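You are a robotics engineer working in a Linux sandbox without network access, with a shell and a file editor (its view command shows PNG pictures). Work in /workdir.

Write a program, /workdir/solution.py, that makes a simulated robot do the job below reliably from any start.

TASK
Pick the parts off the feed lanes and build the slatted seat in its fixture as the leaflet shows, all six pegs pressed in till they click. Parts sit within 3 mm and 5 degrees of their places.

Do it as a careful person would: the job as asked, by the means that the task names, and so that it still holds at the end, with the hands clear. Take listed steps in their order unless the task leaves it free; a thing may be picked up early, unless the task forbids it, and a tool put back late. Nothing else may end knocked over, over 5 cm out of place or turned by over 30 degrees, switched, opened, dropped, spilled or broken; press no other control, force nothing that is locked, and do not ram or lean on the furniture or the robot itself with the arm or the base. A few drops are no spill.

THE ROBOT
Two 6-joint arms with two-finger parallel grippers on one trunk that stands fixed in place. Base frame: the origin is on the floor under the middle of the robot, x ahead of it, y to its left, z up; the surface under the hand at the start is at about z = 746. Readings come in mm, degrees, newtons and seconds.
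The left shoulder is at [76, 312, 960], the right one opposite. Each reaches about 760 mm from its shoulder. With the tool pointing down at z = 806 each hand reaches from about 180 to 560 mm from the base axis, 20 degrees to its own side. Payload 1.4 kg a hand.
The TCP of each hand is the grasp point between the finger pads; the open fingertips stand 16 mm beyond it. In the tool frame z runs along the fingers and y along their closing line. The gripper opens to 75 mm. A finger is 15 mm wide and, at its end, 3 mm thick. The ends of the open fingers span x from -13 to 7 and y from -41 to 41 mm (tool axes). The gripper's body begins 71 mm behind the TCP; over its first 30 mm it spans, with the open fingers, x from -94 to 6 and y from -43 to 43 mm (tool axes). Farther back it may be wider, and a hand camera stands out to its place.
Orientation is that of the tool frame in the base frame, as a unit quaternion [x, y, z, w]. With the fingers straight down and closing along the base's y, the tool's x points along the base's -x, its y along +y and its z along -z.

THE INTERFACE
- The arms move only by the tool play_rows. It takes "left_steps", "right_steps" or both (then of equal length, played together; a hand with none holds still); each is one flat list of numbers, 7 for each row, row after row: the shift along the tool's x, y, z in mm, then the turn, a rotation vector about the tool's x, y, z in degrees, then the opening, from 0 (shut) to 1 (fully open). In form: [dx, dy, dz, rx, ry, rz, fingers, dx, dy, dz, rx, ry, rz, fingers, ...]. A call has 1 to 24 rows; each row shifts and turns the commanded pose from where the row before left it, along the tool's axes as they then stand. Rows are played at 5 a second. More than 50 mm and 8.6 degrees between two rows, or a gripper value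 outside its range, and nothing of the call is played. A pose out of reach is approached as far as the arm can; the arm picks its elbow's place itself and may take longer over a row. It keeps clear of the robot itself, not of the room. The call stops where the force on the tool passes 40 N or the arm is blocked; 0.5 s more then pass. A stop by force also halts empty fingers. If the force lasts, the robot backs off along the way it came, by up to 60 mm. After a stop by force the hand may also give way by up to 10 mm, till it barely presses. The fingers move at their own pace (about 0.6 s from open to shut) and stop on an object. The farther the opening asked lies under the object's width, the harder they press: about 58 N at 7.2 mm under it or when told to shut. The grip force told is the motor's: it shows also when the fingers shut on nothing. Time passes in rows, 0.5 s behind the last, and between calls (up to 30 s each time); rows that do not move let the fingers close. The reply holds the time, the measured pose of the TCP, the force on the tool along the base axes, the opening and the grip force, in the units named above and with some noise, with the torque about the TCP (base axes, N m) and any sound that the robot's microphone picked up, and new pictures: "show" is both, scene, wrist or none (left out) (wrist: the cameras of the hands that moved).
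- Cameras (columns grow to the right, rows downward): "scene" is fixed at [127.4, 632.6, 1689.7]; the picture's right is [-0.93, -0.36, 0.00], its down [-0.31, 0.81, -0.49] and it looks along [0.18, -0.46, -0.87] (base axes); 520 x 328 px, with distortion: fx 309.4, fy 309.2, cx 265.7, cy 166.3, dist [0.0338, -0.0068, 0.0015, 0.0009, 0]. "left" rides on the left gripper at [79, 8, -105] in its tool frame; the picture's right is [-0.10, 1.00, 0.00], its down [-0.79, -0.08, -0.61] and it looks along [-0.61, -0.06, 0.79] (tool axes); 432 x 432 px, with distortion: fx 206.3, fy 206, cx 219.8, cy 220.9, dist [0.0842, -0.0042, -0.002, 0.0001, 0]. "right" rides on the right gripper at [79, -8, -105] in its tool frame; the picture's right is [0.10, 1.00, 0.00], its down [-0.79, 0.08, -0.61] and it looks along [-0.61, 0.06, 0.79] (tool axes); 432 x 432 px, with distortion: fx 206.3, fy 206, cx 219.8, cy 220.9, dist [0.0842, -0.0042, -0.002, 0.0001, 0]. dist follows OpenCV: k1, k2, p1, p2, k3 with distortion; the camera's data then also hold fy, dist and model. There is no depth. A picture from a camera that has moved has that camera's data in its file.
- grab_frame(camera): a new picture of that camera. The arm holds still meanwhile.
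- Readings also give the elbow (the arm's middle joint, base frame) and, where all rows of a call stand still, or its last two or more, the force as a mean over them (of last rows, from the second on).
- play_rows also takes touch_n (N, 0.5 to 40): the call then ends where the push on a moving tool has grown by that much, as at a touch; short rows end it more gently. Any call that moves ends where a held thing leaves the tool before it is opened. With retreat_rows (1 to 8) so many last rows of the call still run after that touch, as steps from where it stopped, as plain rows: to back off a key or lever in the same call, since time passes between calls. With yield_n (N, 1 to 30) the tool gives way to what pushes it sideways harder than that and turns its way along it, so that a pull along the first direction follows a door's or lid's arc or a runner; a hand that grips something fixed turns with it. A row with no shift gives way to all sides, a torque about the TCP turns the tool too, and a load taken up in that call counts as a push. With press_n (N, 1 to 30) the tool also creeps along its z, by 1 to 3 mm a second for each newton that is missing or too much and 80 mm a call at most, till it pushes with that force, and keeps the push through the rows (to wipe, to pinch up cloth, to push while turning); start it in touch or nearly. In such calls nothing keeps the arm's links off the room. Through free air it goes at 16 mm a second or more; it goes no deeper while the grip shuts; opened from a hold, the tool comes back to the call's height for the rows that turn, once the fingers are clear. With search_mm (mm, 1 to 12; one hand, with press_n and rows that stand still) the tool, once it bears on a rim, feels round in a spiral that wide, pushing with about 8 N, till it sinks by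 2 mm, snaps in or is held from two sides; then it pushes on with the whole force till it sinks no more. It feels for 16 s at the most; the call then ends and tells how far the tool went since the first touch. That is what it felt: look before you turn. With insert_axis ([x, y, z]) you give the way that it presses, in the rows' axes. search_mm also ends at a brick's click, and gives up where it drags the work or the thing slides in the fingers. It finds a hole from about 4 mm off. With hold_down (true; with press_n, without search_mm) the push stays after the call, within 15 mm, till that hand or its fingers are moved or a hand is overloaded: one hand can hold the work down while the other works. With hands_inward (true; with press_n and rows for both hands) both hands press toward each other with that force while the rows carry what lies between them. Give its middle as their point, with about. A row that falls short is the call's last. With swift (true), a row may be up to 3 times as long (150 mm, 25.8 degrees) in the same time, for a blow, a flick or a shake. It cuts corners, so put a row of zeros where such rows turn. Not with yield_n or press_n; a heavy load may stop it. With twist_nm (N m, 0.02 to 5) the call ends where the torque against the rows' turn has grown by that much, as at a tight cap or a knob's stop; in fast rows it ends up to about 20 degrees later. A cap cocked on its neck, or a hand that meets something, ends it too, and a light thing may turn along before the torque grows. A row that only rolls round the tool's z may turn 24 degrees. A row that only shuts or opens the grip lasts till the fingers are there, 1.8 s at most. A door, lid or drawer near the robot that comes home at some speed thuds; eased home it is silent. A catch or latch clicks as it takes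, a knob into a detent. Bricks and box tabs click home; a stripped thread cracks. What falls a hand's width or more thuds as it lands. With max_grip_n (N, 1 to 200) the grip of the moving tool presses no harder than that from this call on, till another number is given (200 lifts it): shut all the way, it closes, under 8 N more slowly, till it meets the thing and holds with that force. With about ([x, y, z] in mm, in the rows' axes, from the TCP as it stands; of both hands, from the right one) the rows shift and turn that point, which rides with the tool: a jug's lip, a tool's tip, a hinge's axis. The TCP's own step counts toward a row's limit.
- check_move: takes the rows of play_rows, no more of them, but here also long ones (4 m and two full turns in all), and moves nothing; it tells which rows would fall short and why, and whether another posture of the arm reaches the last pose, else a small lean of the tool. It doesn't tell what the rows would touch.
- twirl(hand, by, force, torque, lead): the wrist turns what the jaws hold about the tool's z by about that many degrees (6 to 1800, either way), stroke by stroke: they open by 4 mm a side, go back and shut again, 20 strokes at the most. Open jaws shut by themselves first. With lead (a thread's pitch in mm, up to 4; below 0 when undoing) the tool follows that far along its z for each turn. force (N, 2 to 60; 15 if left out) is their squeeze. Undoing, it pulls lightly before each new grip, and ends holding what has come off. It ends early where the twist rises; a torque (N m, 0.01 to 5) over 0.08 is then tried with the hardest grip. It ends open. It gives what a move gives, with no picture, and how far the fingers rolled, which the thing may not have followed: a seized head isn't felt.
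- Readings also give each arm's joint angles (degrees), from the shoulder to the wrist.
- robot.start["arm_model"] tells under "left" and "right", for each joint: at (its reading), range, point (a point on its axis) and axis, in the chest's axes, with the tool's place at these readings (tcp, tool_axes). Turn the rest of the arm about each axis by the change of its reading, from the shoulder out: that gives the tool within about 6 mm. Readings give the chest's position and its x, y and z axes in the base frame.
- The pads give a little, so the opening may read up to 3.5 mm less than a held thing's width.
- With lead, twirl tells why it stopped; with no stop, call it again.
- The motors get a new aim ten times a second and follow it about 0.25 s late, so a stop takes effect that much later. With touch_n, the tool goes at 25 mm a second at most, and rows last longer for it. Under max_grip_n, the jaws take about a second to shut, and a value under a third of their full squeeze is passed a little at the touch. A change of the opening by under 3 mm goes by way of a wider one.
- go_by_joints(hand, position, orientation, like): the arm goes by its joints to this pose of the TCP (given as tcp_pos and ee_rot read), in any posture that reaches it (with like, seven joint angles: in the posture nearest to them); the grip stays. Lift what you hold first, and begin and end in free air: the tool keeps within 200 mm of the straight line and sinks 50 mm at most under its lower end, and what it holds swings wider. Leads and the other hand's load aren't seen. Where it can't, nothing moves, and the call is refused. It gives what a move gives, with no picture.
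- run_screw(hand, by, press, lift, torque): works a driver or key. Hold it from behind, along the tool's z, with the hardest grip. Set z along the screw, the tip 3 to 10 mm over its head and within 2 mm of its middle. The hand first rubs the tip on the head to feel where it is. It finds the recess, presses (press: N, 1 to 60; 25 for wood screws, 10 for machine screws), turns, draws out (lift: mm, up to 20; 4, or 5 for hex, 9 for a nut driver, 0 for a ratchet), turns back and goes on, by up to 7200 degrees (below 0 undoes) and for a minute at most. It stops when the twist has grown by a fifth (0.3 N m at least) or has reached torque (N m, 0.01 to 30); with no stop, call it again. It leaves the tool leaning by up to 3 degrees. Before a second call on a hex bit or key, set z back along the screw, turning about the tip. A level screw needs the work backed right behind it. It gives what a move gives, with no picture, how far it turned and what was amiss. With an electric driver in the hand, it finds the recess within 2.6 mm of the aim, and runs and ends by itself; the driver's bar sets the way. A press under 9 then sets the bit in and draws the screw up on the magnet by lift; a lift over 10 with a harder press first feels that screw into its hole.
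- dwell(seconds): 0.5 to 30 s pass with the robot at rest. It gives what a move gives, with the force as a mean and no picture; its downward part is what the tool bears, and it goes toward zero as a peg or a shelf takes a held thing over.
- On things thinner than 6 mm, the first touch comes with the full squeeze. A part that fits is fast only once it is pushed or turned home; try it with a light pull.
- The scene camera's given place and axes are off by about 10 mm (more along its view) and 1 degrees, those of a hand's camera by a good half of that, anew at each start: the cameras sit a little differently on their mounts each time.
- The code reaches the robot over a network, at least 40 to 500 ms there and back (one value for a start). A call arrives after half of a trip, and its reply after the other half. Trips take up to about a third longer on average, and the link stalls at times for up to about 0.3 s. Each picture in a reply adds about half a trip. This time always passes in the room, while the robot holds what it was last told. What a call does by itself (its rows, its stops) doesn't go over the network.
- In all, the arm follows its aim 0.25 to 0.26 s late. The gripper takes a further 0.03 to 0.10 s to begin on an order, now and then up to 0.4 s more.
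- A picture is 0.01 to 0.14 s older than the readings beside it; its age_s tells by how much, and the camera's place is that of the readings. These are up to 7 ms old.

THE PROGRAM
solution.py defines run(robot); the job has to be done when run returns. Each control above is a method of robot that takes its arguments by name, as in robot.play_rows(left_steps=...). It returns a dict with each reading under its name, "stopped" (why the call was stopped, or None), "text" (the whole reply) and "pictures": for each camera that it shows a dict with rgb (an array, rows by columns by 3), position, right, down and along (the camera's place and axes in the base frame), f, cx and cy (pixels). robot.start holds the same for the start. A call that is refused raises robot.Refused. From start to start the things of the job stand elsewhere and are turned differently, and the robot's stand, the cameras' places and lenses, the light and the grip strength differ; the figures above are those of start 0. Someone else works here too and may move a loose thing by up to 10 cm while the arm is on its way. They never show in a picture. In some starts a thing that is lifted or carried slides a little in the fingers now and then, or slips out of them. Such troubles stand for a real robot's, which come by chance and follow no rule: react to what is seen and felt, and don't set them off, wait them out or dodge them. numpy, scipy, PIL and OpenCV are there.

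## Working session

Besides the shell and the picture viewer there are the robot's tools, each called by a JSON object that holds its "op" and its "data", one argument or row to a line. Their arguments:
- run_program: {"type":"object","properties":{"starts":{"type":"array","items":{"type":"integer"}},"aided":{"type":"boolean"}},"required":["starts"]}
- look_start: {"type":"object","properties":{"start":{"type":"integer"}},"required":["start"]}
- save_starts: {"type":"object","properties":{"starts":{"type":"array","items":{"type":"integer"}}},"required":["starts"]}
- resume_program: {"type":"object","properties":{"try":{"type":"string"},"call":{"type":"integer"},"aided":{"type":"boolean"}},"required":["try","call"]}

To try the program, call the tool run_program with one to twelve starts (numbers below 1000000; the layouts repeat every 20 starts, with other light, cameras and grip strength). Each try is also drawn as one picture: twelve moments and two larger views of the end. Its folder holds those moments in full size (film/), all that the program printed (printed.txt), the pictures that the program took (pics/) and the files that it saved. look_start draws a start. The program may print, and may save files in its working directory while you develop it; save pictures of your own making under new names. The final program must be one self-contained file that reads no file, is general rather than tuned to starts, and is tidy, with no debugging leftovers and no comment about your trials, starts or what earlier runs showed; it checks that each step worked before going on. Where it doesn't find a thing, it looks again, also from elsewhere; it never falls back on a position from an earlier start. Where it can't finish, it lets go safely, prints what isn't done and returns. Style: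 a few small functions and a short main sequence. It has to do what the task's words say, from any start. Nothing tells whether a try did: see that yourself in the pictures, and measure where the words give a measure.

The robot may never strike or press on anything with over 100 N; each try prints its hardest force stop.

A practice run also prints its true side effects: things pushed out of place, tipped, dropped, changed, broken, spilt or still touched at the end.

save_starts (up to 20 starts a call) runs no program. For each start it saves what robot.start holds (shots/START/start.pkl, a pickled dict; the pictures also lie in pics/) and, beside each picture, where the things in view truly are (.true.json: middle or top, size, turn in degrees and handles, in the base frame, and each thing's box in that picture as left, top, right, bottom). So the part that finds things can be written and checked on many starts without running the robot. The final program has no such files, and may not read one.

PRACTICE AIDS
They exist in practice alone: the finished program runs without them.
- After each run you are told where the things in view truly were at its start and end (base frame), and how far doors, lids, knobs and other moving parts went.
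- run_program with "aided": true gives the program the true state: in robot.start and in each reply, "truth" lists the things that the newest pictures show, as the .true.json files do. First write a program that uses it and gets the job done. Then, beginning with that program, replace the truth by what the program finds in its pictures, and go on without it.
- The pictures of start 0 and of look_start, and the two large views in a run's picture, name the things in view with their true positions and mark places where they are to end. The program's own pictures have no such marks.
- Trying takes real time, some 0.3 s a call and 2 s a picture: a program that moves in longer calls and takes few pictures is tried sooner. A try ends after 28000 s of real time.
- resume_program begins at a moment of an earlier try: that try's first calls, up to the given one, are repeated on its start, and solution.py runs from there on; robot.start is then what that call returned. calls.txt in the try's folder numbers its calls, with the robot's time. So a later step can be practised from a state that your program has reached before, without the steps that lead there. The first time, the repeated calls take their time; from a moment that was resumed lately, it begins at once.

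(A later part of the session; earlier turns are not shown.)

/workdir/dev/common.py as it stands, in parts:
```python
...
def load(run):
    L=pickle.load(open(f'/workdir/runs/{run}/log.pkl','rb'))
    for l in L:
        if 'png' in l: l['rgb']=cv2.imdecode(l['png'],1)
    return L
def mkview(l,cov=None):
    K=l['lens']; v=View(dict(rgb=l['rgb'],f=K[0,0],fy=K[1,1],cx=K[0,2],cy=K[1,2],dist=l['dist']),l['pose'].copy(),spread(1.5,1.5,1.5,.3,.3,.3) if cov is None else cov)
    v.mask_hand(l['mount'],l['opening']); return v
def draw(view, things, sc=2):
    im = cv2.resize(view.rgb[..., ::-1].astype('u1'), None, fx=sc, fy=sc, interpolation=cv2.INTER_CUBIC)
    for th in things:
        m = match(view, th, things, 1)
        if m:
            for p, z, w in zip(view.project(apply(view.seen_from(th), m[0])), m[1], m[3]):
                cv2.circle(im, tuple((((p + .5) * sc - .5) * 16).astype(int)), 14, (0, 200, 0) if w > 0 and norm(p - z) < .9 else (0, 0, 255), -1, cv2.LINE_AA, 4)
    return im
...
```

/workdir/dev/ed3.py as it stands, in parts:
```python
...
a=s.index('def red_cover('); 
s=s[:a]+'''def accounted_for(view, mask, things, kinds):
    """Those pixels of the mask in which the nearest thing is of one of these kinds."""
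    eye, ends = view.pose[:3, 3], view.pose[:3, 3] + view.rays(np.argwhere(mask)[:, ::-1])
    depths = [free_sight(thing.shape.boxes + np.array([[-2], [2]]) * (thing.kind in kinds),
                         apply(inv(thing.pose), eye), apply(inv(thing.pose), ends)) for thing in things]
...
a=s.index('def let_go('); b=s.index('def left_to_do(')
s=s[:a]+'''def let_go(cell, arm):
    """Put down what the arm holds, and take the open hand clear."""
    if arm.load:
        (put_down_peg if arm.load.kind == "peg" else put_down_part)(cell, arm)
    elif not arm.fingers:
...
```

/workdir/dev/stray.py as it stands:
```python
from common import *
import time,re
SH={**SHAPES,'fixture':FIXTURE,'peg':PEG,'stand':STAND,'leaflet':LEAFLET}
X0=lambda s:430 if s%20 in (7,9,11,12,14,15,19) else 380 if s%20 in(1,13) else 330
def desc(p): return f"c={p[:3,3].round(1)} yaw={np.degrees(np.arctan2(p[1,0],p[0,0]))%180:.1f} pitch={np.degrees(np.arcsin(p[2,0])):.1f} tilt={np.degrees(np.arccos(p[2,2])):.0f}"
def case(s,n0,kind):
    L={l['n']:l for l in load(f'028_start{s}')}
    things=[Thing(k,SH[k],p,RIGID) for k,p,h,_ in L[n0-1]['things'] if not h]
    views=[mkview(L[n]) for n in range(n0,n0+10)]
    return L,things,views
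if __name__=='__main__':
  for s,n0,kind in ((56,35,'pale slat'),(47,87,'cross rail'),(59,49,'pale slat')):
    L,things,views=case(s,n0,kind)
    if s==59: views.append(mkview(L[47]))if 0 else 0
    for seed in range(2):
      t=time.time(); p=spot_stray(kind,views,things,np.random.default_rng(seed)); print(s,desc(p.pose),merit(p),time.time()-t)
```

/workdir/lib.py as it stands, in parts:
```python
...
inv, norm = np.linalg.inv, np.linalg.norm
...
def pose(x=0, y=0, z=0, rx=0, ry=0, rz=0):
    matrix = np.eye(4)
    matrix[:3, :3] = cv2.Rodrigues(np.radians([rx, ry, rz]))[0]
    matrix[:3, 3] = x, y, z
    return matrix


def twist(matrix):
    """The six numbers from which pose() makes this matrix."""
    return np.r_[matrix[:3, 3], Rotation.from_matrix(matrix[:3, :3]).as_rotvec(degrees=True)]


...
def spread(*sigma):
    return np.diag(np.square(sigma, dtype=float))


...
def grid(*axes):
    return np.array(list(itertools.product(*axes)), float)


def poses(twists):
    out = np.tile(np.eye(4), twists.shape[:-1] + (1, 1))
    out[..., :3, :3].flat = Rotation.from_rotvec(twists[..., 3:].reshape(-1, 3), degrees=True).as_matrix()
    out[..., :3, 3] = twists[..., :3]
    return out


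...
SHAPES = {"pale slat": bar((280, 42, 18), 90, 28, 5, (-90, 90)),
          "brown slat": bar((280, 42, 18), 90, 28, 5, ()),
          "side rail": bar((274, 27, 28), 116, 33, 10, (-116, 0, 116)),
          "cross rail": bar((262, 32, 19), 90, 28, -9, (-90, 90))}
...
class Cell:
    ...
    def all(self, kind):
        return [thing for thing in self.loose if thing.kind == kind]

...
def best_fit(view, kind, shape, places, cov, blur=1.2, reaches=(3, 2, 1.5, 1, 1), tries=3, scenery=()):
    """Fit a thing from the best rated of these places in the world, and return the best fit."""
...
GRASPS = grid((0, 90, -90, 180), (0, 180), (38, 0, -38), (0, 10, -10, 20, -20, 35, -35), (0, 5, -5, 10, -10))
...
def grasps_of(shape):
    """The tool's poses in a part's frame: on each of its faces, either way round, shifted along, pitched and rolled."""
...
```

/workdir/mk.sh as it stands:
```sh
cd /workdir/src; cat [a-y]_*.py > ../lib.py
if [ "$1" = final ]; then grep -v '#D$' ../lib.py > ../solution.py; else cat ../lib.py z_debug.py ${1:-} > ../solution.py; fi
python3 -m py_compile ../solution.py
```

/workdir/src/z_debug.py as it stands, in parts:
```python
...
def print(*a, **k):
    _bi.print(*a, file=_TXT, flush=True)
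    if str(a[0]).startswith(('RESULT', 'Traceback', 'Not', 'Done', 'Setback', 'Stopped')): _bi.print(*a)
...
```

```bash
cd /workdir && cat src/b_see.py && sed -n 1,200p src/d_survey.py
```

```text
# ---------------------------------------------------------------- seeing

class Thing:
    """A shape with a pose and its covariance. The pose of a held thing is kept in the camera's frame."""

    def __init__(self, kind, shape, at, cov, held=False, support=0.0, samples=0):
        self.kind, self.shape, self.pose, self.cov, self.held = kind, shape, at, cov, held
        self.support, self.samples, self.matched, self.clicked = support, samples, 0, False


class View:
    """A picture, with the pose of its camera in the world and that pose's covariance.

    Colours are balanced on the grey gripper, which fills the middle of the picture's lower edge.
    """

    def __init__(self, picture, camera, cov):
        self.rgb, self.pose, self.cov = picture["rgb"].astype(np.float32), camera, cov
        self.lens = np.array([[picture["f"], 0, picture["cx"]], [0, picture["fy"], picture["cy"]], [0, 0, 1]])
        self.dist = np.array(picture["dist"], float)
        self.smooth = cv2.GaussianBlur(self.rgb, (0, 0), 0.6)
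        self.clear = np.zeros(self.rgb.shape[:2], np.float32)
        self.clear[4:-4, 4:-4] = 1
        red, green, blue = np.moveaxis(self.smooth / unit(self.rgb[-30:, 150:-150].mean((0, 1))) / 3 ** 0.5, 2, 0)
        self.redness = cv2.GaussianBlur((red - green) / (red + green + 20), (0, 0), 1.5).astype(np.float32)
        self.warm = cv2.blur((red - blue) / (red + blue + 20), (3, 3)) > 0.06

    def project(self, points):
        """Pixels of points given in the camera's frame."""
        depth = np.maximum(points[..., 2], 1)
        x, y = points[..., 0] / depth, points[..., 1] / depth
        r2, (k1, k2, p1, p2) = np.minimum(x * x + y * y, 4), self.dist[:4]
        scale = 1 + k1 * r2 + k2 * r2 * r2
        x, y = x * scale + 2 * p1 * x * y + p2 * (r2 + 2 * x * x), y * scale + p1 * (r2 + 2 * y * y) + 2 * p2 * x * y
        return np.stack([x, y], -1) * np.diag(self.lens)[:2] + self.lens[:2, 2]

    def pixels(self, points):
        return self.project(apply(inv(self.pose), points))

    def rays(self, pixels):
        flat = cv2.undistortPoints(np.vstack([[0.0, 0.0], pixels])[:, None], self.lens, self.dist)[1:, 0]
        return np.c_[flat, np.ones(len(flat))] @ self.pose[:3, :3].T

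    def on_level(self, pixels, height):
        rays, eye = self.rays(pixels), self.pose[:3, 3]
        return eye + rays * (height - eye[2]) / rays[:, 2:]

    def mask_hand(self, mount, opening):
        outline = lambda points: np.round(self.project(apply(inv(mount), points))).astype(np.int32)
        for side in (-1, 1):
            edge = np.vstack([FINGER_ROOT[:1], FINGER_OUTSIDE, FINGER_TIP[::-1], FINGER_BACK, FINGER_ROOT[2:]])
            cv2.fillPoly(self.clear, [outline(finger_line(edge, opening, side))], 0)
        root = outline([[7, y, -52] for y in (-70, 0, 70)])
        cv2.fillPoly(self.clear, [np.vstack([root, [[root[2, 0], 999], [root[0, 0], 999]]]).astype(np.int32)], 0)
        self.clear = cv2.erode(self.clear, np.ones((5, 5)))

    def seen_from(self, thing):
        return thing.pose if thing.held else inv(self.pose) @ thing.pose


def sample(image, pixels):
    pixels = pixels.astype(np.float32)
    flat = pixels.reshape(pixels.shape[0], -1, 2)
    out = cv2.remap(image, flat[..., 0], flat[..., 1], cv2.INTER_LINEAR)
    return out.reshape(pixels.shape[:-1] + image.shape[2:])


def project_edges(view, shape, places, pick=slice(None)):
    """For each place of the shape before the camera: its edge samples, their pixels, outward normals and weights."""
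    turn, shift = places[:, :3, :3], places[:, None, :3, 3]
    along, one, two, corner = shape.along[pick], shape.one[pick], shape.two[pick], (shape.one + shape.two)[pick]
    sight = unit(-shift @ turn - shape.points[pick])
    least, most = np.sort([dot(sight, one), dot(sight, two)], axis=0)
    contour = (least < 0) & (most > 0.08) | ~corner.any(1)
    crease = (least > 0.15) & (corner[:, 2] > 0 if shape.bright else True)
    aside = unit(np.cross(along, sight))
    aside *= np.where(dot(aside, corner) < 0, -1, 1)[..., None]
    points = shape.points[pick] + shape.fillet[pick, None] * (np.where(crease[..., None], unit(corner), aside) - corner)
    at = lambda p: apply(places, p)
    pixels = view.project(at(points))
    step, outward = (view.project(at(points + way)) - pixels for way in (0.5 * along, corner * [0.3, 0.3, 0]))
    normal = unit(step)[..., ::-1] * [1, -1]
    normal *= np.where(dot(outward, normal) < 0, -1, 1)[..., None]
    in_sight = (norm(step, axis=-1) > 0.1) & (at(points)[..., 2] > 15) & (sample(view.clear, pixels) > 0.9)
    return points, pixels, normal, (contour + 0.6 * crease) * in_sight


def rate(view, shape, places, blur, most=160):
    """How well the picture's edges agree with the shape at each of these places before the camera."""
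    image = cv2.GaussianBlur(np.sqrt(view.rgb + 10), (0, 0), blur)
    gx, gy = (cv2.Sobel(image, -1, *order) * blur for order in ((1, 0), (0, 1)))
    pick = np.random.default_rng(0).permutation(len(shape.points))[:most * 3]
    scores = []
    for chunk in np.array_split(places, len(places) // 400 + 1):
        _, pixels, normal, weight = project_edges(view, shape, chunk, pick)
        x, y, nx, ny = sample(gx, pixels), sample(gy, pixels), normal[..., :1], normal[..., 1:]
        across, along = x * nx + y * ny, norm(x * ny - y * nx, axis=-1)
        across = np.maximum(-across.sum(-1), 0) / 3 ** 0.5 if shape.bright else norm(across, axis=-1)
        scores.append(((np.sqrt(across) - np.sqrt(along)) * weight).sum(1) / (weight.sum(1) + 0.08 * len(pick)))
    return np.concatenate(scores)


def find_edges(view, shape, pixels, normal, reach):
    """The offset along each normal to the likeliest edge in the picture, and that edge's strength."""
    steps = np.arange(-int(2.5 * reach + 1.5) - 0.5, int(2.5 * reach + 1.5) + 0.6, 0.5)
    line = pixels[:, None] + normal[:, None] * steps[:, None]
    profile = sum(sample(view.smooth, line + k * normal[:, None, ::-1] * [1, -1]) for k in (-1, 0, 1)) / 3
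    slope, steps = profile[:, 2:] - profile[:, :-2], steps[2:-2]
    slope = np.maximum(-slope.mean(2), 0) if shape.bright else norm(slope, axis=2) / 3 ** 0.5
    before, here, after = slope[:, :-2], slope[:, 1:-1], slope[:, 2:]
    peak = (here >= before) & (here > after) & (here > (12 if shape.bright else 3.5))
    best = (np.arange(len(here)), (peak * np.sqrt(here) * np.exp(-0.5 * (steps / reach) ** 2)).argmax(1))
    fine = 0.25 * (before - after)[best] / np.minimum((before - 2 * here + after)[best], -1e-6)
    return steps[best[1]] + fine, (here * peak)[best]


def match(view, thing, things, reach):
    """Pair the thing's visible edge samples with edges in the picture."""
    place = view.seen_from(thing)
    points, pixels, normal, weight = (a[0] for a in project_edges(view, thing.shape, place[None]))
    index, lifted = np.flatnonzero(weight), points + thing.shape.fillet[:, None] * (thing.shape.one + thing.shape.two)
    for other in things:
        if len(index) and len(other.shape.boxes):
            back = inv(view.seen_from(other))
            index = index[~hidden(other.shape.boxes, back[:3, 3], apply(back @ place, lifted[index]))]
    thing.samples, thing.support, thing.matched = len(index), 0.0, 0
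    if len(index) < 6:
        return None
    offset, strength = find_edges(view, thing.shape, pixels[index], normal[index], reach)
    met = (strength > 0) & (abs(offset) < 0.9)
    thing.support, thing.matched = np.average(met, weights=weight[index] ** 3), met.sum()
    found = pixels[index] + normal[index] * offset[:, None]
    return points[index], found, normal[index], weight[index] * np.minimum(strength / 20, 1)


def linearise(view, place, points, found, normal):
    """The pixel errors of matched samples, and their derivatives by a twist of the thing."""
    error = lambda p: dot(view.project(apply(place, p)) - found, normal)
    now = error(points)
    by_shift = np.array([error(points + 0.01 * axis) - now for axis in np.eye(3)]).T / 0.01
    return now, np.c_[by_shift, np.radians(np.cross(points, by_shift))]


def fit(view, things, reaches=(3, 2, 1.5, 1, 1), scenery=()):
    """Move the camera and the things, each within its covariance, until their edges lie on the picture's."""
    items = [view, *things]
    first, prior = [inv(item.pose) for item in items], [inv(item.cov) for item in items]
    for reach in reaches:
        matches = [match(view, thing, [*things, *scenery], reach) for thing in things]
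        for _ in range(2):
            info, pull = np.zeros((len(items) * 6,) * 2), np.zeros(len(items) * 6)
            for k, item in enumerate(items):
                own = np.arange(6) + 6 * k
                info[np.ix_(own, own)] += prior[k]
                pull[own] += prior[k] @ twist(first[k] @ item.pose)
                if k and matches[k - 1]:
                    place = view.seen_from(item)
                    error, slope = linearise(view, place, *matches[k - 1][:3])
                    slope = np.c_[-slope @ adjoint(inv(place)) * (not item.held), slope]
                    weight, both = matches[k - 1][3] / (1 + (2 * error / reach) ** 2), np.r_[0:6, own]
                    info[np.ix_(both, both)] += slope.T @ (slope * weight[:, None])
                    pull[both] += slope.T @ (weight * error)
            for item, step in zip(items, -np.linalg.solve(info, pull).reshape(-1, 6)):
                item.pose = item.pose @ pose(*step)
    cov = inv(info)
    for k, item in enumerate(items):
        item.cov = cov[6 * k:6 * k + 6, 6 * k:6 * k + 6]


# ---------------------------------------------------------------- the cell

SLOTS = {"pale slat": [pose(x, 0, 9, rz=90) for x in (-116, 0, 116)],
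         "brown slat": [pose(x, 0, 9, rz=90) for x in (-58, 58)],
         "side rail": [pose(0, y, 27) for y in (-90, 90)],
         "cross rail": [pose(x, 0, 31.5, rz=90) for x in (-116, 116)],
         "peg": [pose(x, y, 46) for x in (116, 0, -116) for y in (-90, 90)]}
GROUND = np.array([box(-900, 900, -900, 900, -99, TABLE), box(-151, 151, -160, 160, -99, 0),
                   *(box(x0, x1, *lane, -99, top) for lane in ((-440, -168), (168, 510))
                     for x0, x1, top in ((-171, -146, 70), (-126, -111, 40), (111, 126, 40), (-146, 146, -4)))])
FACES = poses(grid(*[[0]] * 3, (0, 90, 180, 270), [0], [0]))
RIGID = spread(*[1e-3] * 6)
CARRY = 140
JOLTED = spread(2, 1.5, 2, 3, 1, 0.7)
PEG_SPREAD = spread(3, 3, 1.5, 2.5, 2.5, 0.01)
PEG_BODY = np.array([point for point in grid(*[np.linspace(-8, 8, 7)] * 2, np.arange(-39, 5, 2.7))
                     if norm(point[:2]) < (9 if point[2] > -5 else 4.8)])
NUDGES = poses(grid(*[range(-4, 5, 2)] * 2, *[[0]] * 4))


class Cell:
    """The arms and all that is known to lie on the table."""

    def __init__(self, robot):
        self.robot, self.arms = robot, [Arm(robot, "right"), Arm(robot, "left")]
        self.fixed = [Thing("fixture", FIXTURE, np.eye(4), RIGID), Thing("stand", STAND, np.eye(4), RIGID)]
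        self.loose, self.placed, self.rests, self.setbacks, self.busy = [], [], [], 0, self.arms[0]

    def things(self, but=None):
        return [thing for thing in self.fixed + self.placed + self.loose if thing is not but]

    def all(self, kind):
        return [thing for thing in self.loose if thing.kind == kind]

    def free_slots(self, kind):
        return [slot for slot in SLOTS[kind] if apart(slot, [thing for thing in self.placed if thing.kind == kind])]

    def missing(self, kind):
        return len(self.all(kind)) < len(self.free_slots(kind))

    def forget(self, thing):
        (self.loose if thing in self.loose else self.placed).remove(thing)

    def unclicked(self):
        return [thing for thing in self.placed if thing.kind == "peg" and not thing.clicked]

    def doubt(self, *shape):
        """Random costs that grow with each step that gained nothing, so that a plan that failed is not made again."""
        return np.random.default_rng(self.setbacks).random(shape) * self.setbacks

    def look(self, arm, reaches=(3, 2, 1.5, 1, 1), view=None):
        """Take a picture, and correct the arm's calibration and the things' poses by it."""
        view = view or arm.view()
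        things, farthest = self.things() + [arm.load] * bool(arm.load), {"leaflet": 0, "peg": 240}
        fit(view, [thing for thing in things if norm(view.seen_from(thing)[:3, 3]) < farthest.get(thing.kind, 999)], reaches)
        arm.calibration.update(view)
        return view


def apart(at, things, gap=40):
    return all(norm((at - thing.pose)[:3, 3]) > gap for thing in things)


def gaps(boxes, points):
    """The distance from each point to the nearest box, negative inside."""
    beyond = np.maximum(boxes[:, 0] - points[:, None], points[:, None] - boxes[:, 1])
    return (norm(np.maximum(beyond, 0), axis=2) + np.minimum(beyond.max(2), 0)).min(1)


def room(points, things, enough=12):
    """The free space round each point, counted up to what is enough."""
    flat = points.reshape(-1, 3)
    free = np.full(len(flat), float(enough))
    for boxes, at in [*((part[None], np.eye(4)) for part in GROUND), *((t.shape.boxes, t.pose) for t in things)]:
        local = apply(inv(at), flat)
        near = ((local > boxes.min((0, 1)) - enough) & (local < boxes.max((0, 1)) + enough)).all(1)
        free[near] = np.minimum(free[near], gaps(boxes, local[near]))
    return free.reshape(points.shape[:-1])


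def hand_points(arm, opening):
    """Points on the outside of the fingers, the gripper's body and its camera, in the tool frame."""
    points = []
    for z in (16, 12, 7, 1, -6, -14, -23, -32, -38, -44, -54):
        thick = np.interp(-z, (-16, -13, -5, 11, 29, 45, 62), (2.5, 3, 4.3, 7.1, 14.7, 21.3, 23))
        back = np.interp(-z, (-16, -2.5, 10, 26, 38, 44), (-6, -17, -25, -36, -62, -94))
        for x, y in ((7, 0), (7, thick), (back / 2, 0), (back / 2, 0.8 * thick), (back, 0), (back, 0.5 * thick)):
            points += [(x, side * (opening / 2 + y), z) for side in (-1, 1)]
    return np.vstack([points, grid((-94, -60, -27, 6), (-44, -22, 0, 22, 44), (-62, -95, -130)),
                      grid((61, 77, 94), 8 * arm.side + np.array([-15, 0, 15]), (-106, -123, -140))])


def travel(arm, goal):
    """Go up to the carrying height, over, and stop above the goal."""
    here = arm.tool()
    if here[2, 3] < CARRY - 15:
        arm.move(arm.within_reach(raised(here, CARRY - here[2, 3])))
    arm.swing(arm.within_reach(raised(goal, max(CARRY - goal[2, 3], 0))))


def park(arm):
    goal = arm.calibration.base @ pose(270, 400 * arm.side, 970) @ DOWN
    if norm((goal - arm.tool())[:3, 3]) > 40:
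        travel(arm, goal)


def make_way(cell, arm):
    """Give the table to this arm."""
    cell.busy = arm
    for other in cell.arms:
        if other is not arm:
            park(other)


# ---------------------------------------------------------------- finding the work

def calibrate_mount(arm, pictures):
    """Find the camera's place on the hand from the fingers' outline, which is the same in all pictures."""
    view = View({**pictures[0], "rgb": np.mean([p["rgb"] for p in pictures], axis=0)}, np.eye(4), RIGID)
    shape, steps = finger_shape(arm.opening), np.arange(-12, 12.1, 1.5)
    places = poses(grid(steps, steps, 2 * steps, [0], [0], [0])) @ inv(arm.mount)
    fingers = Thing("fingers", shape, places[rate(view, shape, places, 1.5).argmax()], spread(4, 4, 4, 0.5, 0.5, 0.5), True)
    fit(view, [fingers], (3, 2, 2, 1.5, 1, 1, 1))
    print("mount", twist(inv(fingers.pose)), fingers.support) #D
    arm.calibration.mount = inv(fingers.pose)


def merit(thing):
    return thing.support * thing.samples / (thing.samples + 20)


def best_fit(view, kind, shape, places, cov, blur=1.2, reaches=(3, 2, 1.5, 1, 1), tries=3, scenery=()):
    """Fit a thing from the best rated of these places in the world, and return the best fit."""
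    places, results = inv(view.pose) @ places, []
    for index in np.argsort(-rate(view, shape, places, blur))[:tries]:
        results.append(Thing(kind, shape, places[index], cov, True))
        fit(view, results[-1:], reaches, scenery)
    best = max(results, key=merit)
    return Thing(kind, shape, view.pose @ best.pose, cov, False, best.support, best.samples)


def refind(view, thing, places, cov, scenery):
    """Move the thing to one of these places, if it fits the view clearly better there than where it is."""
    here = view.pose @ view.seen_from(thing)
    stays = best_fit(view, thing.kind, thing.shape, here[None], thing.cov, scenery=scenery)
    moved = best_fit(view, thing.kind, thing.shape, places, cov, scenery=scenery)
    print("  refind", thing.kind, twist(inv(here) @ moved.pose), round(merit(stays), 2), round(merit(moved), 2), "JUMP" * int(merit(moved) > merit(stays) + 0.13)) #D
    if merit(moved) > merit(stays) + 0.13:
        thing.pose, thing.cov = inv(view.pose) @ moved.pose if thing.held else moved.pose, cov


def plate_contrast(view, places):
    """How much brighter the fixture's blocks are than its plate, if it lay at each of these places."""
    grey = view.smooth.min(2)
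    at = lambda points: view.project(apply(inv(view.pose) @ places, points))
    blocks = np.vstack([FIXTURE.boxes.mean(1), grid((-100, -50, 50, 100), (-146, 146), [8])])
    white = sample(cv2.blur(cv2.dilate(grey, np.ones((5, 5))), (5, 5)), at(blocks))
    dark = sample(grey * view.clear, at(grid(range(-120, 121, 40), range(-90, 91, 45), [0])))
    return white.mean(1) - np.where(dark > 0, dark, 130).mean(1)


def spot_fixture(view):
    places = poses(grid(range(250, 560, 10), range(-120, 220, 10), (730, 750, 770), [0], [0], range(-16, 17, 4)))
    score, steps = plate_contrast(view, places), np.arange(-8, 9, 4)
    for _ in range(4):
        best = places[score.argmax()]
        score[norm((places - best)[:, :2, 3], axis=1) < 21] = -np.inf
        near = best @ poses(grid(steps, steps, 2 * steps, steps / 2, steps / 2, steps / 2))
        near = near[np.argsort(-plate_contrast(view, near))[:3000]]
        found = best_fit(view, "fixture", FIXTURE, near, spread(20, 20, 20, 4, 4, 4), 2, (5, 4, 3, 2, 1.5, 1, 1), 4)
        if found.support > 0.66 and found.samples > 150:
            return found.pose
    return None


def find_fixture(arm):
    """Look over the table for the fixture, and put the world frame on it. Returns the view, placed in that frame."""
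    for x, y, z in ((290, 70, 990), (370, 70, 970), (220, 0, 990), (290, 220, 990)):
        arm.swing(pose(x, y * arm.side, z) @ DOWN)
        view = arm.view()
        seen = spot_fixture(view)
        if seen is not None:
            arm.calibration.base = inv(pose(*seen[:2, 3], 750))
            view.pose, view.cov = inv(seen) @ view.pose, spread(1, 1, 1, 0.2, 0.2, 0.2)
            return view
    raise Failed("the fixture was not found")


def calibrate(cell, arm):
    """Find the fixture, and calibrate the arm and its camera on views of it."""
    first, joints, shots = find_fixture(arm), arm.joints, []
    for goal in (pose(-30, 60 * arm.side, 170), pose(-10, 20 * arm.side, 140, rz=-75 * arm.side),
                 pose(-45, 200 * arm.side, 190, rx=15), pose(-45, 120 * arm.side, 150, rx=-15)):
        arm.swing(arm.within_reach(goal @ DOWN))
        shots.append((arm.picture(), arm.joints))
    calibrate_mount(arm, [picture for picture, _ in shots])
    arm.calibration.predict(joints)
    arm.calibration.update(first)
```

```bash
cd /workdir && sh mk.sh x_t32.txt >/dev/null; sed -n 1,127p src/z_debug.py | grep -n -A28 "^def _look\|def look" | head -60; cat > dev/u1.py <<'EOF'
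from common import *
L=load('034_start407')
print([k for k in L[0].keys()], len(L))
EOF
cd dev && python3 u1.py; cat tq.py | head -40
```

```text
25:def _look2(self, arm, *a, **k):
26-    view = _look(self, arm, *a, **k)
27-    _N[0] += 1
28-    ths = self.things() + [arm.load] * bool(arm.load)
29-    print(f"  look{_N[0]} {arm.name} t={arm.reply['t']} rt={_tm.time() - _T0:.0f} cpu={_tm.process_time():.0f} c={_C[0]} innov", twist(inv(arm.calibration.guess) @ view.pose).round(1), ' '.join(f"{t.kind[:2]}{'*' if t.held else ''}{t.support:.2f}/{t.samples}" for t in ths if t.samples > 5))
30-    cv2.imwrite(f'look{_N[0]:03d}.jpg', _draw(view, ths))
31-    _LOG.append(dict(n=_N[0], arm=arm.name, joints=arm.calibration.joints, opening=arm.opening, pose=view.pose, cov=view.cov, call=_C[0], png=cv2.imencode('.png', view.rgb.astype('u1'))[1], mount=arm.mount, lens=view.lens, dist=view.dist, guess=arm.calibration.guess,
32-                     things=[(t.kind, t.pose, t.held, t.support) for t in ths], truth=getattr(self.robot, 'truth', None)))
33-    return view
34-Cell.look = _look2
35-_C = [0]
36-class _Spy:
37-    def __init__(s, robot): s._r = robot; s.start = robot.start; s.Refused = robot.Refused; s.truth = robot.start.get('truth')
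38-    def __getattr__(s, n):
39-        def f(**k):
40-            r = getattr(s._r, n)(**k); _C[0] += 1
41-            if r.get('truth'): s.truth = r['truth']
42-            extra = [l for l in r['text'].split('\n') if n != 'grab_frame' and not l.startswith(('t:', 'left_', 'right_', 'chest', 'left joints', 'right joints', 'pictures', 'stops so far'))]
43-            if extra: print(f'  [call {_C[0]} t={r.get("t")}]', ' | '.join(extra))
44-            return r
45-        return f
46-_run = run
47-def run(robot):
48-    try:
49-        globals().get('_main', _run)(_Spy(robot))
50-    except _Stop:
51-        print('RESULT time limit')
52-    except Exception:
53-        print(_tb.format_exc())
['n', 'arm', 'joints', 'opening', 'pose', 'cov', 'call', 'png', 'mount', 'lens', 'dist', 'guess', 'things', 'truth', 'rgb'] 144
from stray import *
import glob
def held_errors(run):
    s=int(run.split('start')[1]); o=np.array([X0(s),50,750]); out=[]; prev=-9
    for l in pickle.load(open(f'/workdir/runs/{run}/log.pkl','rb')):
        h=[t for t in l['things'] if t[2] and t[0]=='peg']
        T=[t for t in l['truth'] or [] if t['name']=='brown peg']
        if not h or not T: continue
        p=l['pose']@h[0][1]; c=apply(p,[0,0,-17.5]); t=min(T,key=lambda t:norm(t['centre']-o-c)); e=c-(t['centre']-o)
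        if l['n']!=prev+1: out.append([])
        prev=l['n']; ray=unit(c-l['pose'][:3,3]); side=unit(np.cross([0,0,1],ray)); up=np.cross(ray,side)
        out[-1].append((l['n'],np.degrees(np.arccos(-ray@p[:3,2])),e@ray,e@up,e@side,t['tilt'],np.degrees(np.arccos(p[2,2])),norm(c-l['pose'][:3,3]),h[0][3]))
    return out
if __name__=='__main__':
  for d in sorted(glob.glob(f'/workdir/runs/{sys.argv[1]}_start*')):
    for seq in held_errors(d.split('/')[-1]):
        print(d[-3:],'%3d th%.0f'%seq[0][:2],' | '.join('%4.1f %4.1f d%.1f'%(q[2],q[3],q[7]-seq[0][7]) for q in seq[:9]))
```

```bash
cd /workdir && for s in 412 416; do echo == $s; grep -E "^plan|^hover|^pushed|^felt|^in hand|Setback|put down" runs/034_start$s/trace.txt | awk '/^plan.* [0-9]+ \[/{p=1} p' | grep -A22 -E "^plan.*(\[ *115|\[ *116\. +-90\.\]|\[-116\. +90\.\])" | cut -c1-200 | tail -30; done
```

```text
== 412
plan [12.32  3.28] left [158.17  88.97  29.33   0.47  -0.04   0.  ] [-116.   90.] 0 [30.  0.  3.  9.  0.]
in hand [-0.54  0.17 -1.55  1.34 -0.69 -0.42] 0.6659126099177824 False
hover 1.5495238974639172 [ 0.2   0.34 40.12  0.06  0.06 -0.23] [   2.5     0.      7.21   -0.17 -150.88   -1.42]
pushed [-0.29 -0.36 11.49  0.19  0.29 -0.5 ] [ 0.9 -1.2 -1.1]
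felt [ 0.14 -0.18 10.86  0.15  0.27 -0.49] [ 0.9 -1.2 -1.1] [ 0.23 -0.01 10.86]
plan [12.32] right [ 267.48 -108.06   29.1     0.07   -0.72    0.  ] [116. -90.] 90 [45. 30.  3.  9.  0.]
in hand [ 1.66  0.09 -0.34 -0.4  -3.7  -0.63] 0.7638764730327605 True
hover 3.2676911755765428 [ 0.39  0.9  39.41  0.08  0.07  0.08] [   3.98    0.09    9.37   80.38 -103.56  -10.39]
pushed [  9.32  -0.01  34.57   1.94 -12.29   5.01] [-1.1  0.6  0.3]
felt [  8.62   1.5   34.18   1.72 -12.03   5.21] [-1.1  0.6  0.3] [ 6.71  5.61 34.18]
hover 3.2676911755765428 [-1.25 -1.44 40.5  -0.08 -0.17 -0.2 ] [   3.8    -0.      9.21   80.16 -103.21  -10.75]
pushed [ -0.25   0.75  31.     1.78 -11.01   3.5 ] [-3.  -0.6  9.9]
felt [  0.4   -0.01  33.21   1.98 -11.15   3.78] [-3.  -0.6  9.9] [ 0.35  0.2  33.21]
hover 3.2676911755765428 [ 1.68  1.4  40.43  0.04 -0.25 -0.05] [   3.93   -0.1     8.83   80.14 -102.9   -11.32]
pushed [  4.4    2.22  30.89   2.52 -10.74   3.5 ] [-4.6 -3.4  9.9]
felt [  4.23   1.21  33.42   3.12 -11.27   3.69] [-4.6 -3.4  9.9] [ 3.06  3.17 33.42]
hover 3.2676911755765428 [-1.86 -5.01 40.09  0.21 -0.22  0.32] [  3.18  -0.31   8.63  77.76 -95.23 -18.2 ]
pushed [ 5.18 -5.73 35.13 -0.06 -1.16 -1.64] [ 0.5 -0.4  0.3]
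felt [ 4.69 -7.03 34.09  0.02 -1.39 -1.99] [ 0.5 -0.4  0.3] [ 7.57 -3.75 34.09]
Setback: a peg does not go into its hole.
put down 1.7603016394685573 [178. -90.  30.   0.   0.  30.]
== 416
Setback: a peg is no longer where it was seen.
plan [  1.49   2.07   4.25 119.64] left [273.29  14.33  29.42  -0.6   -0.61  -0.  ] [116.  90.] 310 [30.  0.  0.  9.  0.]
in hand [-1.55  0.01 -1.6   1.72 -0.55 -0.14] 0.6828077855574236 True
hover 3.48088698044348 [ 0.46 -0.19 40.53 -0.09 -0.23 -0.07] [  -1.83   -0.06    6.97  -63.87 -137.73   14.86]
pushed [ 1.38 -2.07 14.84 -0.87 -0.71  0.55] [0.5 0.  0.5]
felt [-0.72  0.24 13.58 -0.64 -0.65  0.85] [0.5 0.  0.5] [-0.27  0.7  13.58]
plan [  1.63   3.61 120.23] left [254.44 -25.26  29.17  -1.1   -0.64  -0.  ] [  0. -90.] 0 [30.  0.  0.  9.  0.]
in hand [-0.65 -0.13  0.47 -0.36  0.05  0.06] 0.6122555139409073 True
hover 1.2633659886024466 [ 0.09  0.87 39.22 -0.    0.06 -0.01] [  -0.53   -0.1     9.36   -0.06 -150.27    0.65]
pushed [ 4.12 -1.01 35.52 -1.35 -6.59  0.61] [ 0.   0.  -0.7]
felt [ 3.83 -1.52 35.2  -1.51 -6.43  0.49] [ 0.   0.  -0.7] [ 2.56 -3.24 35.2 ]
hover 1.2633659886024466 [-2.12  0.64 39.13 -0.04  0.21  0.05] [  -0.24   -0.12    9.18    0.01 -149.88    0.34]
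pushed [-0.17 -1.85 13.7   0.27 -0.82  0.04] [-1.5 -0.2  0.7]
felt [ 0.43 -0.37 13.02  0.49 -0.75  0.21] [-1.5 -0.2  0.7] [ 0.18 -0.54 13.02]
plan [  3.68 120.09] right [195.1  -59.17  32.04  -0.17  -6.21  -0.14] [-116.   90.] 0 [30.  0.  0. 12.  0.]
in hand [-1.04 -0.14 -1.55 -0.84 -0.97  0.42] 0.7282563462338743 False
hover 1.0206105444640559 [-0.85  0.17 39.28  0.24 -0.22 -0.05] [  -1.04    0.     10.16    0.29 -151.07    1.1 ]
pushed [ 5.03 -1.69 34.77 -0.93 -0.37 -1.32] [-0.6 -6.1  9.6]
felt [ 2.5  -3.92 34.8  -1.26 -0.06 -1.56] [-0.6 -6.1  9.6] [-0.2   4.64 34.8 ]
hover 1.0206105444640559 [-2.6  -0.79 40.79 -0.32 -0.12 -0.17] [  -0.78   -0.08    9.99    0.38 -151.01    0.88]
pushed [ 2.62 -2.16 34.96 -1.22 -0.04 -1.33] [-0.7 -7.   9. ]
felt [ 0.68 -4.43 34.85 -1.7   0.45 -1.62] [-0.7 -7.   9. ] [ 1.63  4.17 34.85]
hover 1.0206105444640559 [ 2.05 -0.52 41.39  0.09 -0.16 -0.19] [  -0.64   -0.13    9.71    0.44 -150.79    0.63]
pushed [ 7.77 -2.78 35.38 -0.78  0.14 -1.71] [-0.7 -6.9 10.5]
felt [ 5.73 -5.01 35.06 -0.92  0.56 -1.87] [-0.7 -6.9 10.5] [-2.45  7.21 35.06]
hover 1.0206105444640559 [-4.51 -1.31 40.52 -0.17  0.11 -0.09] [  -0.54   -0.18    9.47    0.49 -150.62    0.48]
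pushed [-4.12 -3.41 36.56  0.76 -1.91 -0.79] [ 0.4  0.4 -0.3]
felt [-4.63 -5.   35.76  0.67 -1.47 -0.87] [ 0.4  0.4 -0.3] [ 6.51  2.01 35.76]
Setback: a peg does not go into its hole.
put down 0.11957263939132859 [178. -55.  30.   0.   0.  20.]
```

```bash
cd /workdir && for s in 412 416; do echo == $s; grep -B1 -E "^pushed" runs/034_start$s/trace.txt | grep call | cut -c1-420 | tail -7; done; cat > dev/u1.py <<'EOF'
from common import *
L={l['n']:l for l in load('034_start407')}
l=L[86]; v=mkview(l); sh=SHAPES['cross rail']
G=grasps_of(sh); g=G[(GRASPS==[0,0,38,-35,10]).all(1)][0]
nom=v.pose@inv(l['mount'])@inv(g)
places=nom@poses(grid((-4,0,4),(-4,0,4),(-4,0,4),range(-12,13,4),range(-12,13,3),range(-8,9,2)))
b=best_fit(v,'cross rail',sh,places,spread(2,2,2,3,3,2),tries=8)
print(twist(inv(nom)@b.pose),b.support,b.samples)
cv2.imwrite('/tmp/a.png',draw(v,[b]))
EOF
cd dev; python3 u1.py
```

```text
== 412
  [call 500 t=677.0] the left tool went since the first touch: [0.8, -0.4, -8.2] | stopped in row 2 (left hand): it sank and bears again, or is held from two sides; the commanded pose is now the measured one
  [call 551 t=757.5] the left tool went since the first touch: [1.2, 0.8, -0.7]
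  [call 564 t=771.1] the left tool went since the first touch: [0.2, 0.2, -7.4] | stopped in row 2 (left hand): it sank and bears again, or is held from two sides; the commanded pose is now the measured one
  [call 621 t=844.3] the right tool went since the first touch: [0.6, 1.1, -7.3] | stopped in row 2 (right hand): it sank and bears again, or is held from two sides; the commanded pose is now the measured one
  [call 665 t=903.1] the left tool went since the first touch: [0.1, -0.1, -10.1] | stopped in row 2 (left hand): it sank and bears again, or is held from two sides; the commanded pose is now the measured one
  [call 729 t=1005.3] the right tool went since the first touch: [-1.7, -0.1, -1.2]
  [call 746 t=1036.6] the right tool went since the first touch: [-1.7, -0.3, -1.0]
== 416
  [call 523 t=839.4] the left tool went since the first touch: [0.0, 0.0, -8.1] | stopped in row 2 (left hand): it sank and bears again, or is held from two sides; the commanded pose is now the measured one
  [call 575 t=932.2] the right tool went since the first touch: [-0.1, -0.2, -7.5] | stopped in row 2 (right hand): it sank and bears again, or is held from two sides; the commanded pose is now the measured one
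  [call 668 t=1126.0] the left tool went since the first touch: [0.1, 0.4, -7.5] | stopped in row 2 (left hand): it sank and bears again, or is held from two sides; the commanded pose is now the measured one
  [call 729 t=1223.0] the left tool went since the first touch: [-0.4, -0.2, -8.2] | stopped in row 2 (left hand): it sank and bears again, or is held from two sides; the commanded pose is now the measured one
  [call 782 t=1315.7] the right tool went since the first touch: [-1.6, 1.8, 0.1]
  [call 798 t=1347.7] the right tool went since the first touch: [-1.7, 1.8, 0.2]
  [call 811 t=1377.1] the right tool went since the first touch: [-1.7, 1.7, 0.0]
[ 0.26 -3.7   0.92 -6.93  0.45 -4.86] 0.9820855910649122 99
```

```bash
cd /workdir && cat > dev/u2.py <<'EOF'
from stray import *
run=sys.argv[1]; s=int(run.split('start')[1]); o=np.array([X0(s),50,750]); last=None
for l in pickle.load(open(f'/workdir/runs/{run}/log.pkl','rb')):
    T=[t for t in l['truth'] or [] if t['name']=='brown peg']
    T=[(*(np.array(t['centre'])-o).round().astype(int).tolist(),t['tilt']) for t in T]
    T=sorted(t for t in T if t[0]>135 and t[2]<40)
    if T!=last: print(l['n'],l['arm'],l['call'],T)
    last=T
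EOF
cd dev; python3 u2.py 034_start416 | cut -c1-200 | tail -32; grep -n -E "^plan|^press|look1(0[0-9]|1[01])|^peg at" ../runs/034_start416/trace.txt | tail -60 | head -42 | cut -c1-150
```

```text
96 left 514 [(176, -2, -2, 83), (206, -285, 12, 0)]
97 left 519 [(206, -285, 12, 0)]
99 left 529 [(176, -2, -2, 83), (206, -285, 12, 0)]
100 left 532 [(206, -285, 12, 0)]
104 right 565 []
108 right 582 [(273, 14, 12, 0)]
109 right 585 []
111 left 605 [(176, -2, -2, 83), (197, -59, 16, 6), (254, -25, 12, 0)]
112 right 609 [(176, -2, -2, 83), (197, -59, 16, 6), (254, -25, 12, 0), (273, 14, 12, 0)]
117 right 619 [(176, -2, -2, 83), (197, -59, 16, 6), (254, -25, 12, 0)]
118 left 622 [(176, -2, -2, 83), (254, -25, 12, 0), (273, 14, 12, 0)]
119 left 624 [(176, -2, -2, 83), (197, -59, 16, 6), (254, -25, 12, 0)]
120 left 626 [(273, 14, 12, 0)]
121 left 628 [(176, -2, -2, 83), (197, -59, 16, 6), (254, -25, 12, 0), (273, 14, 12, 0)]
122 left 630 [(273, 14, 12, 0)]
123 left 632 []
124 left 634 [(176, -2, -2, 83), (197, -59, 16, 6), (254, -25, 12, 0), (273, 14, 12, 0)]
125 left 636 [(176, -2, -2, 83), (254, -25, 12, 0), (273, 14, 12, 0)]
126 left 639 [(176, -2, -2, 83), (197, -59, 16, 6), (254, -25, 12, 0), (273, 14, 12, 0)]
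128 left 659 [(176, -2, -2, 83), (197, -59, 16, 6), (254, -25, 12, 0)]
137 left 708 [(197, -59, 16, 6)]
138 left 712 [(176, -2, -2, 83), (197, -59, 16, 6)]
139 left 714 [(197, -59, 16, 6)]
143 left 737 [(176, -2, -2, 83), (197, -59, 16, 6)]
148 right 768 [(176, -2, -2, 83)]
159 right 849 [(176, -2, -2, 83), (180, -55, 12, 0)]
165 left 862 [(176, -2, -2, 83)]
166 left 864 [(176, -2, -2, 83), (180, -55, 12, 0)]
167 left 866 []
168 left 868 [(176, -2, -2, 83), (180, -55, 12, 0)]
169 left 870 []
172 left 877 [(176, -2, -2, 83)]
43:plan [16.02  8.46  9.68] right [  0.01 208.67  40.65  45.34  -0.01  -0.03] [-116.    0.   90.] [  0.   0.  38.   0. -10.] 1.5
127:plan [16.02 11.13] left [ -0.05 479.7   40.64  45.61  -0.08  -0.26] [116.   0. -90.] [ 0.  0. 38.  0. 10.] 5.1
158:plan [16.02] right [   0.02 -259.71   40.21   45.78   -0.06    0.35] [ 0.  0. 90.] [ 0.  0.  0.  0. 10.] 8.9
203:plan [4.05 9.59] right [  -0.13 -394.14   40.91   44.79    0.16   -0.22] [-58.   0.  90.] [ 0.  0. 38.  0.  0.] 0.6
237:plan [9.59] left [ -0.   344.21  40.3   45.58  -0.06  -0.1 ] [ 58.   0. -90.] [ 0.  0. 38.  0. 10.] 3.7
298:plan [0.93 0.92] left [  0.13 267.14  39.33  45.8   -0.06  -0.12] [ 0. 90.  0.] [ 0.  0. 38.  0.  0.] 0.6
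329:plan [0.93] right [   0.25 -200.82   39.     44.88   -0.03    0.23] [  0. -90.   0.] [ 0.  0. 38.  0.  0.] 0.6
359:plan [2.91 0.9 ] left [  0.19 407.63  37.47  45.62  -0.01  -0.04] [116.   0. -90.] [ 0.  0. 38.  0.  0.] 0.6
399:plan [2.91] right [   0.01 -330.55   37.68   45.37    0.02    0.08] [-116.    0.   90.] [ 0.  0. 38.  0. -5.] 0.9
443:plan [1.17 0.3  1.59 0.24 4.45 0.2 ] left [212.31 203.6   30.05  -0.11   0.07  -0.  ] [ 0. 90.] 340 [10.  0.  0.  9.  0.]
446:peg at [213.23 204.78  30.01   0.04  -0.04  -0.  ] 0.7317381489841984
449:peg at [212.78 205.2   30.     0.04  -0.05  -0.  ] 0.6673331294741216
472:press 0.4491137847236 1 230 5
475:peg at [-0.12 90.04 58.07  0.01 -0.02  0.  ] 0.6592685039443416
477:  look100 left t=848.7 rt=2390 cpu=120 c=532 innov [ 0.2  0.3 -0.2 -0.  -0.1 -0. ] fi0.99/76 pa0.53/47 pa0.90/47 pa0.97/94 br0.82/51 br0.99/77 si0
478:peg at [-0.2  90.09 58.12  0.03 -0.04 -0.  ] 0.6679826558390534
483:pressed [ 0.34  1.06 -0.41  0.15  0.03  0.51] [ 0.1 -0.4  0.1] True
484:  look101 left t=864.6 rt=2532 cpu=120 c=545 innov [ 0.1  0.1  0.1  0.1 -0.1  0. ] fi0.99/76 pa0.28/40 pa0.87/44 pa0.96/104 br0.63/54 br0.99/78 si
487:plan [1.17 0.3  1.59 0.24 4.45] right [ 207.   -284.23   29.95   -0.45    0.52    0.  ] [-116.  -90.] 350 [10.  0.  0.  9.  0.]
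489:  look102 right t=901.4 rt=2585 cpu=143 c=552 innov [-0.2  2.1 -1.4 -0.4 -0.2  0.3] st0.96/63 pe0.92/75 le0.95/84 pe0.92/76 pe0.83/89 pe0.89/36
490:peg at [ 206.53 -285.08   30.      0.01    0.03   -0.  ] 0.6782768011761365
492:  look103 right t=905.1 rt=2590 cpu=143 c=556 innov [-0.4  0.3 -0.6 -0.1 -0.1  0.1] st1.00/45 pe0.92/75 le0.95/84 pe0.92/76 pe0.92/37 pe0.89/36
493:peg at [ 205.78 -285.34   29.97    0.      0.03    0.  ] 0.5983770501171496
498:  look104 right t=914.8 rt=2602 cpu=144 c=565 innov [ 0.   0.8 -1.  -0.1 -0.   0. ] st0.97/78 pe0.92/75 le0.95/84 pe0.92/76 pe0.89/36 pe*0.84/67
502:  look105 right t=923.1 rt=2616 cpu=144 c=570 innov [ 0.2 -1.1  0.5 -0.1 -0.2 -0.2] fi0.54/221 st1.00/18 pa0.16/90 pa0.87/26 pa0.77/67 br0.69/97 b
505:  look106 right t=925.1 rt=2620 cpu=145 c=572 innov [-0.3 -0.1  0.2 -0.1 -0.1 -0. ] fi0.46/185 st1.00/8 pa0.15/89 pa0.80/26 pa0.76/57 br0.74/84 br
512:  look107 right t=932.2 rt=2780 cpu=146 c=576 innov [-0.6  0.2  0.4  0.  -0.2 -0. ] fi0.46/162 pa0.00/80 pa0.61/13 pa0.89/48 br0.79/49 br1.00/29 s
514:press 0.44331146084368955 0 20 5
516:  look108 right t=939.6 rt=2833 cpu=147 c=582 innov [ 0.5 -0.7  0.2 -0.  -0.  -0.1] fi0.67/193 pa0.93/90 pa0.94/32 pa0.76/91 br0.90/101 br0.97/52 
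517:peg at [-115.94  -89.74   58.42   -0.01    0.05   -0.  ] 0.6350949670008564
519:  look109 right t=942.5 rt=2836 cpu=147 c=585 innov [-0.1 -0.4 -0.   0.  -0.1 -0.2] fi0.57/190 st0.38/8 pa0.43/89 pa0.70/18 pa0.89/51 br0.86/87 br
520:peg at [-115.91  -89.8    58.27   -0.03    0.06    0.  ] 0.5741819407642014
525:pressed [-0.26  0.04 -0.01 -0.09  0.28  0.25] [0.2 1.  0.6] True
526:  look110 right t=956.1 rt=2918 cpu=148 c=596 innov [-0.3  0.3  0.5 -0.  -0.2  0.2] fi0.64/200 st0.34/8 pa0.43/89 pa0.77/20 pa0.90/54 br0.89/88 br
529:plan [1.17 0.3  1.59 4.45] left [157.67  -6.36  29.64   0.63   0.19  -0.  ] [-116.   90.] 350 [10.  0.  0.  9.  0.]
531:  look111 left t=991.6 rt=2965 cpu=168 c=605 innov [ 0.7 -0.6  0.5 -0.  -0.   0. ] fi0.78/41 st0.95/107 pa0.59/65 br0.90/20 si0.45/20 si0.92/34 cr
532:peg at [160.77  -4.49  30.04   0.03   0.01  -0.  ] 0.26109409190371985
552:plan [  1.49   2.07   4.25 119.64] left [273.29  14.33  29.42  -0.6   -0.61  -0.  ] [116.  90.] 310 [30.  0.  0.  9.  0.]
555:peg at [273.53  14.73  29.99  -0.02  -0.    -0.  ] 0.7266593984480215
558:peg at [273.46  14.68  30.05  -0.04  -0.    -0.  ] 0.74798225654879
579:press 0.7543278963101978 1 260 10
582:peg at [115.98  90.35  58.57   0.02  -0.01  -0.  ] 0.680503683558569
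```

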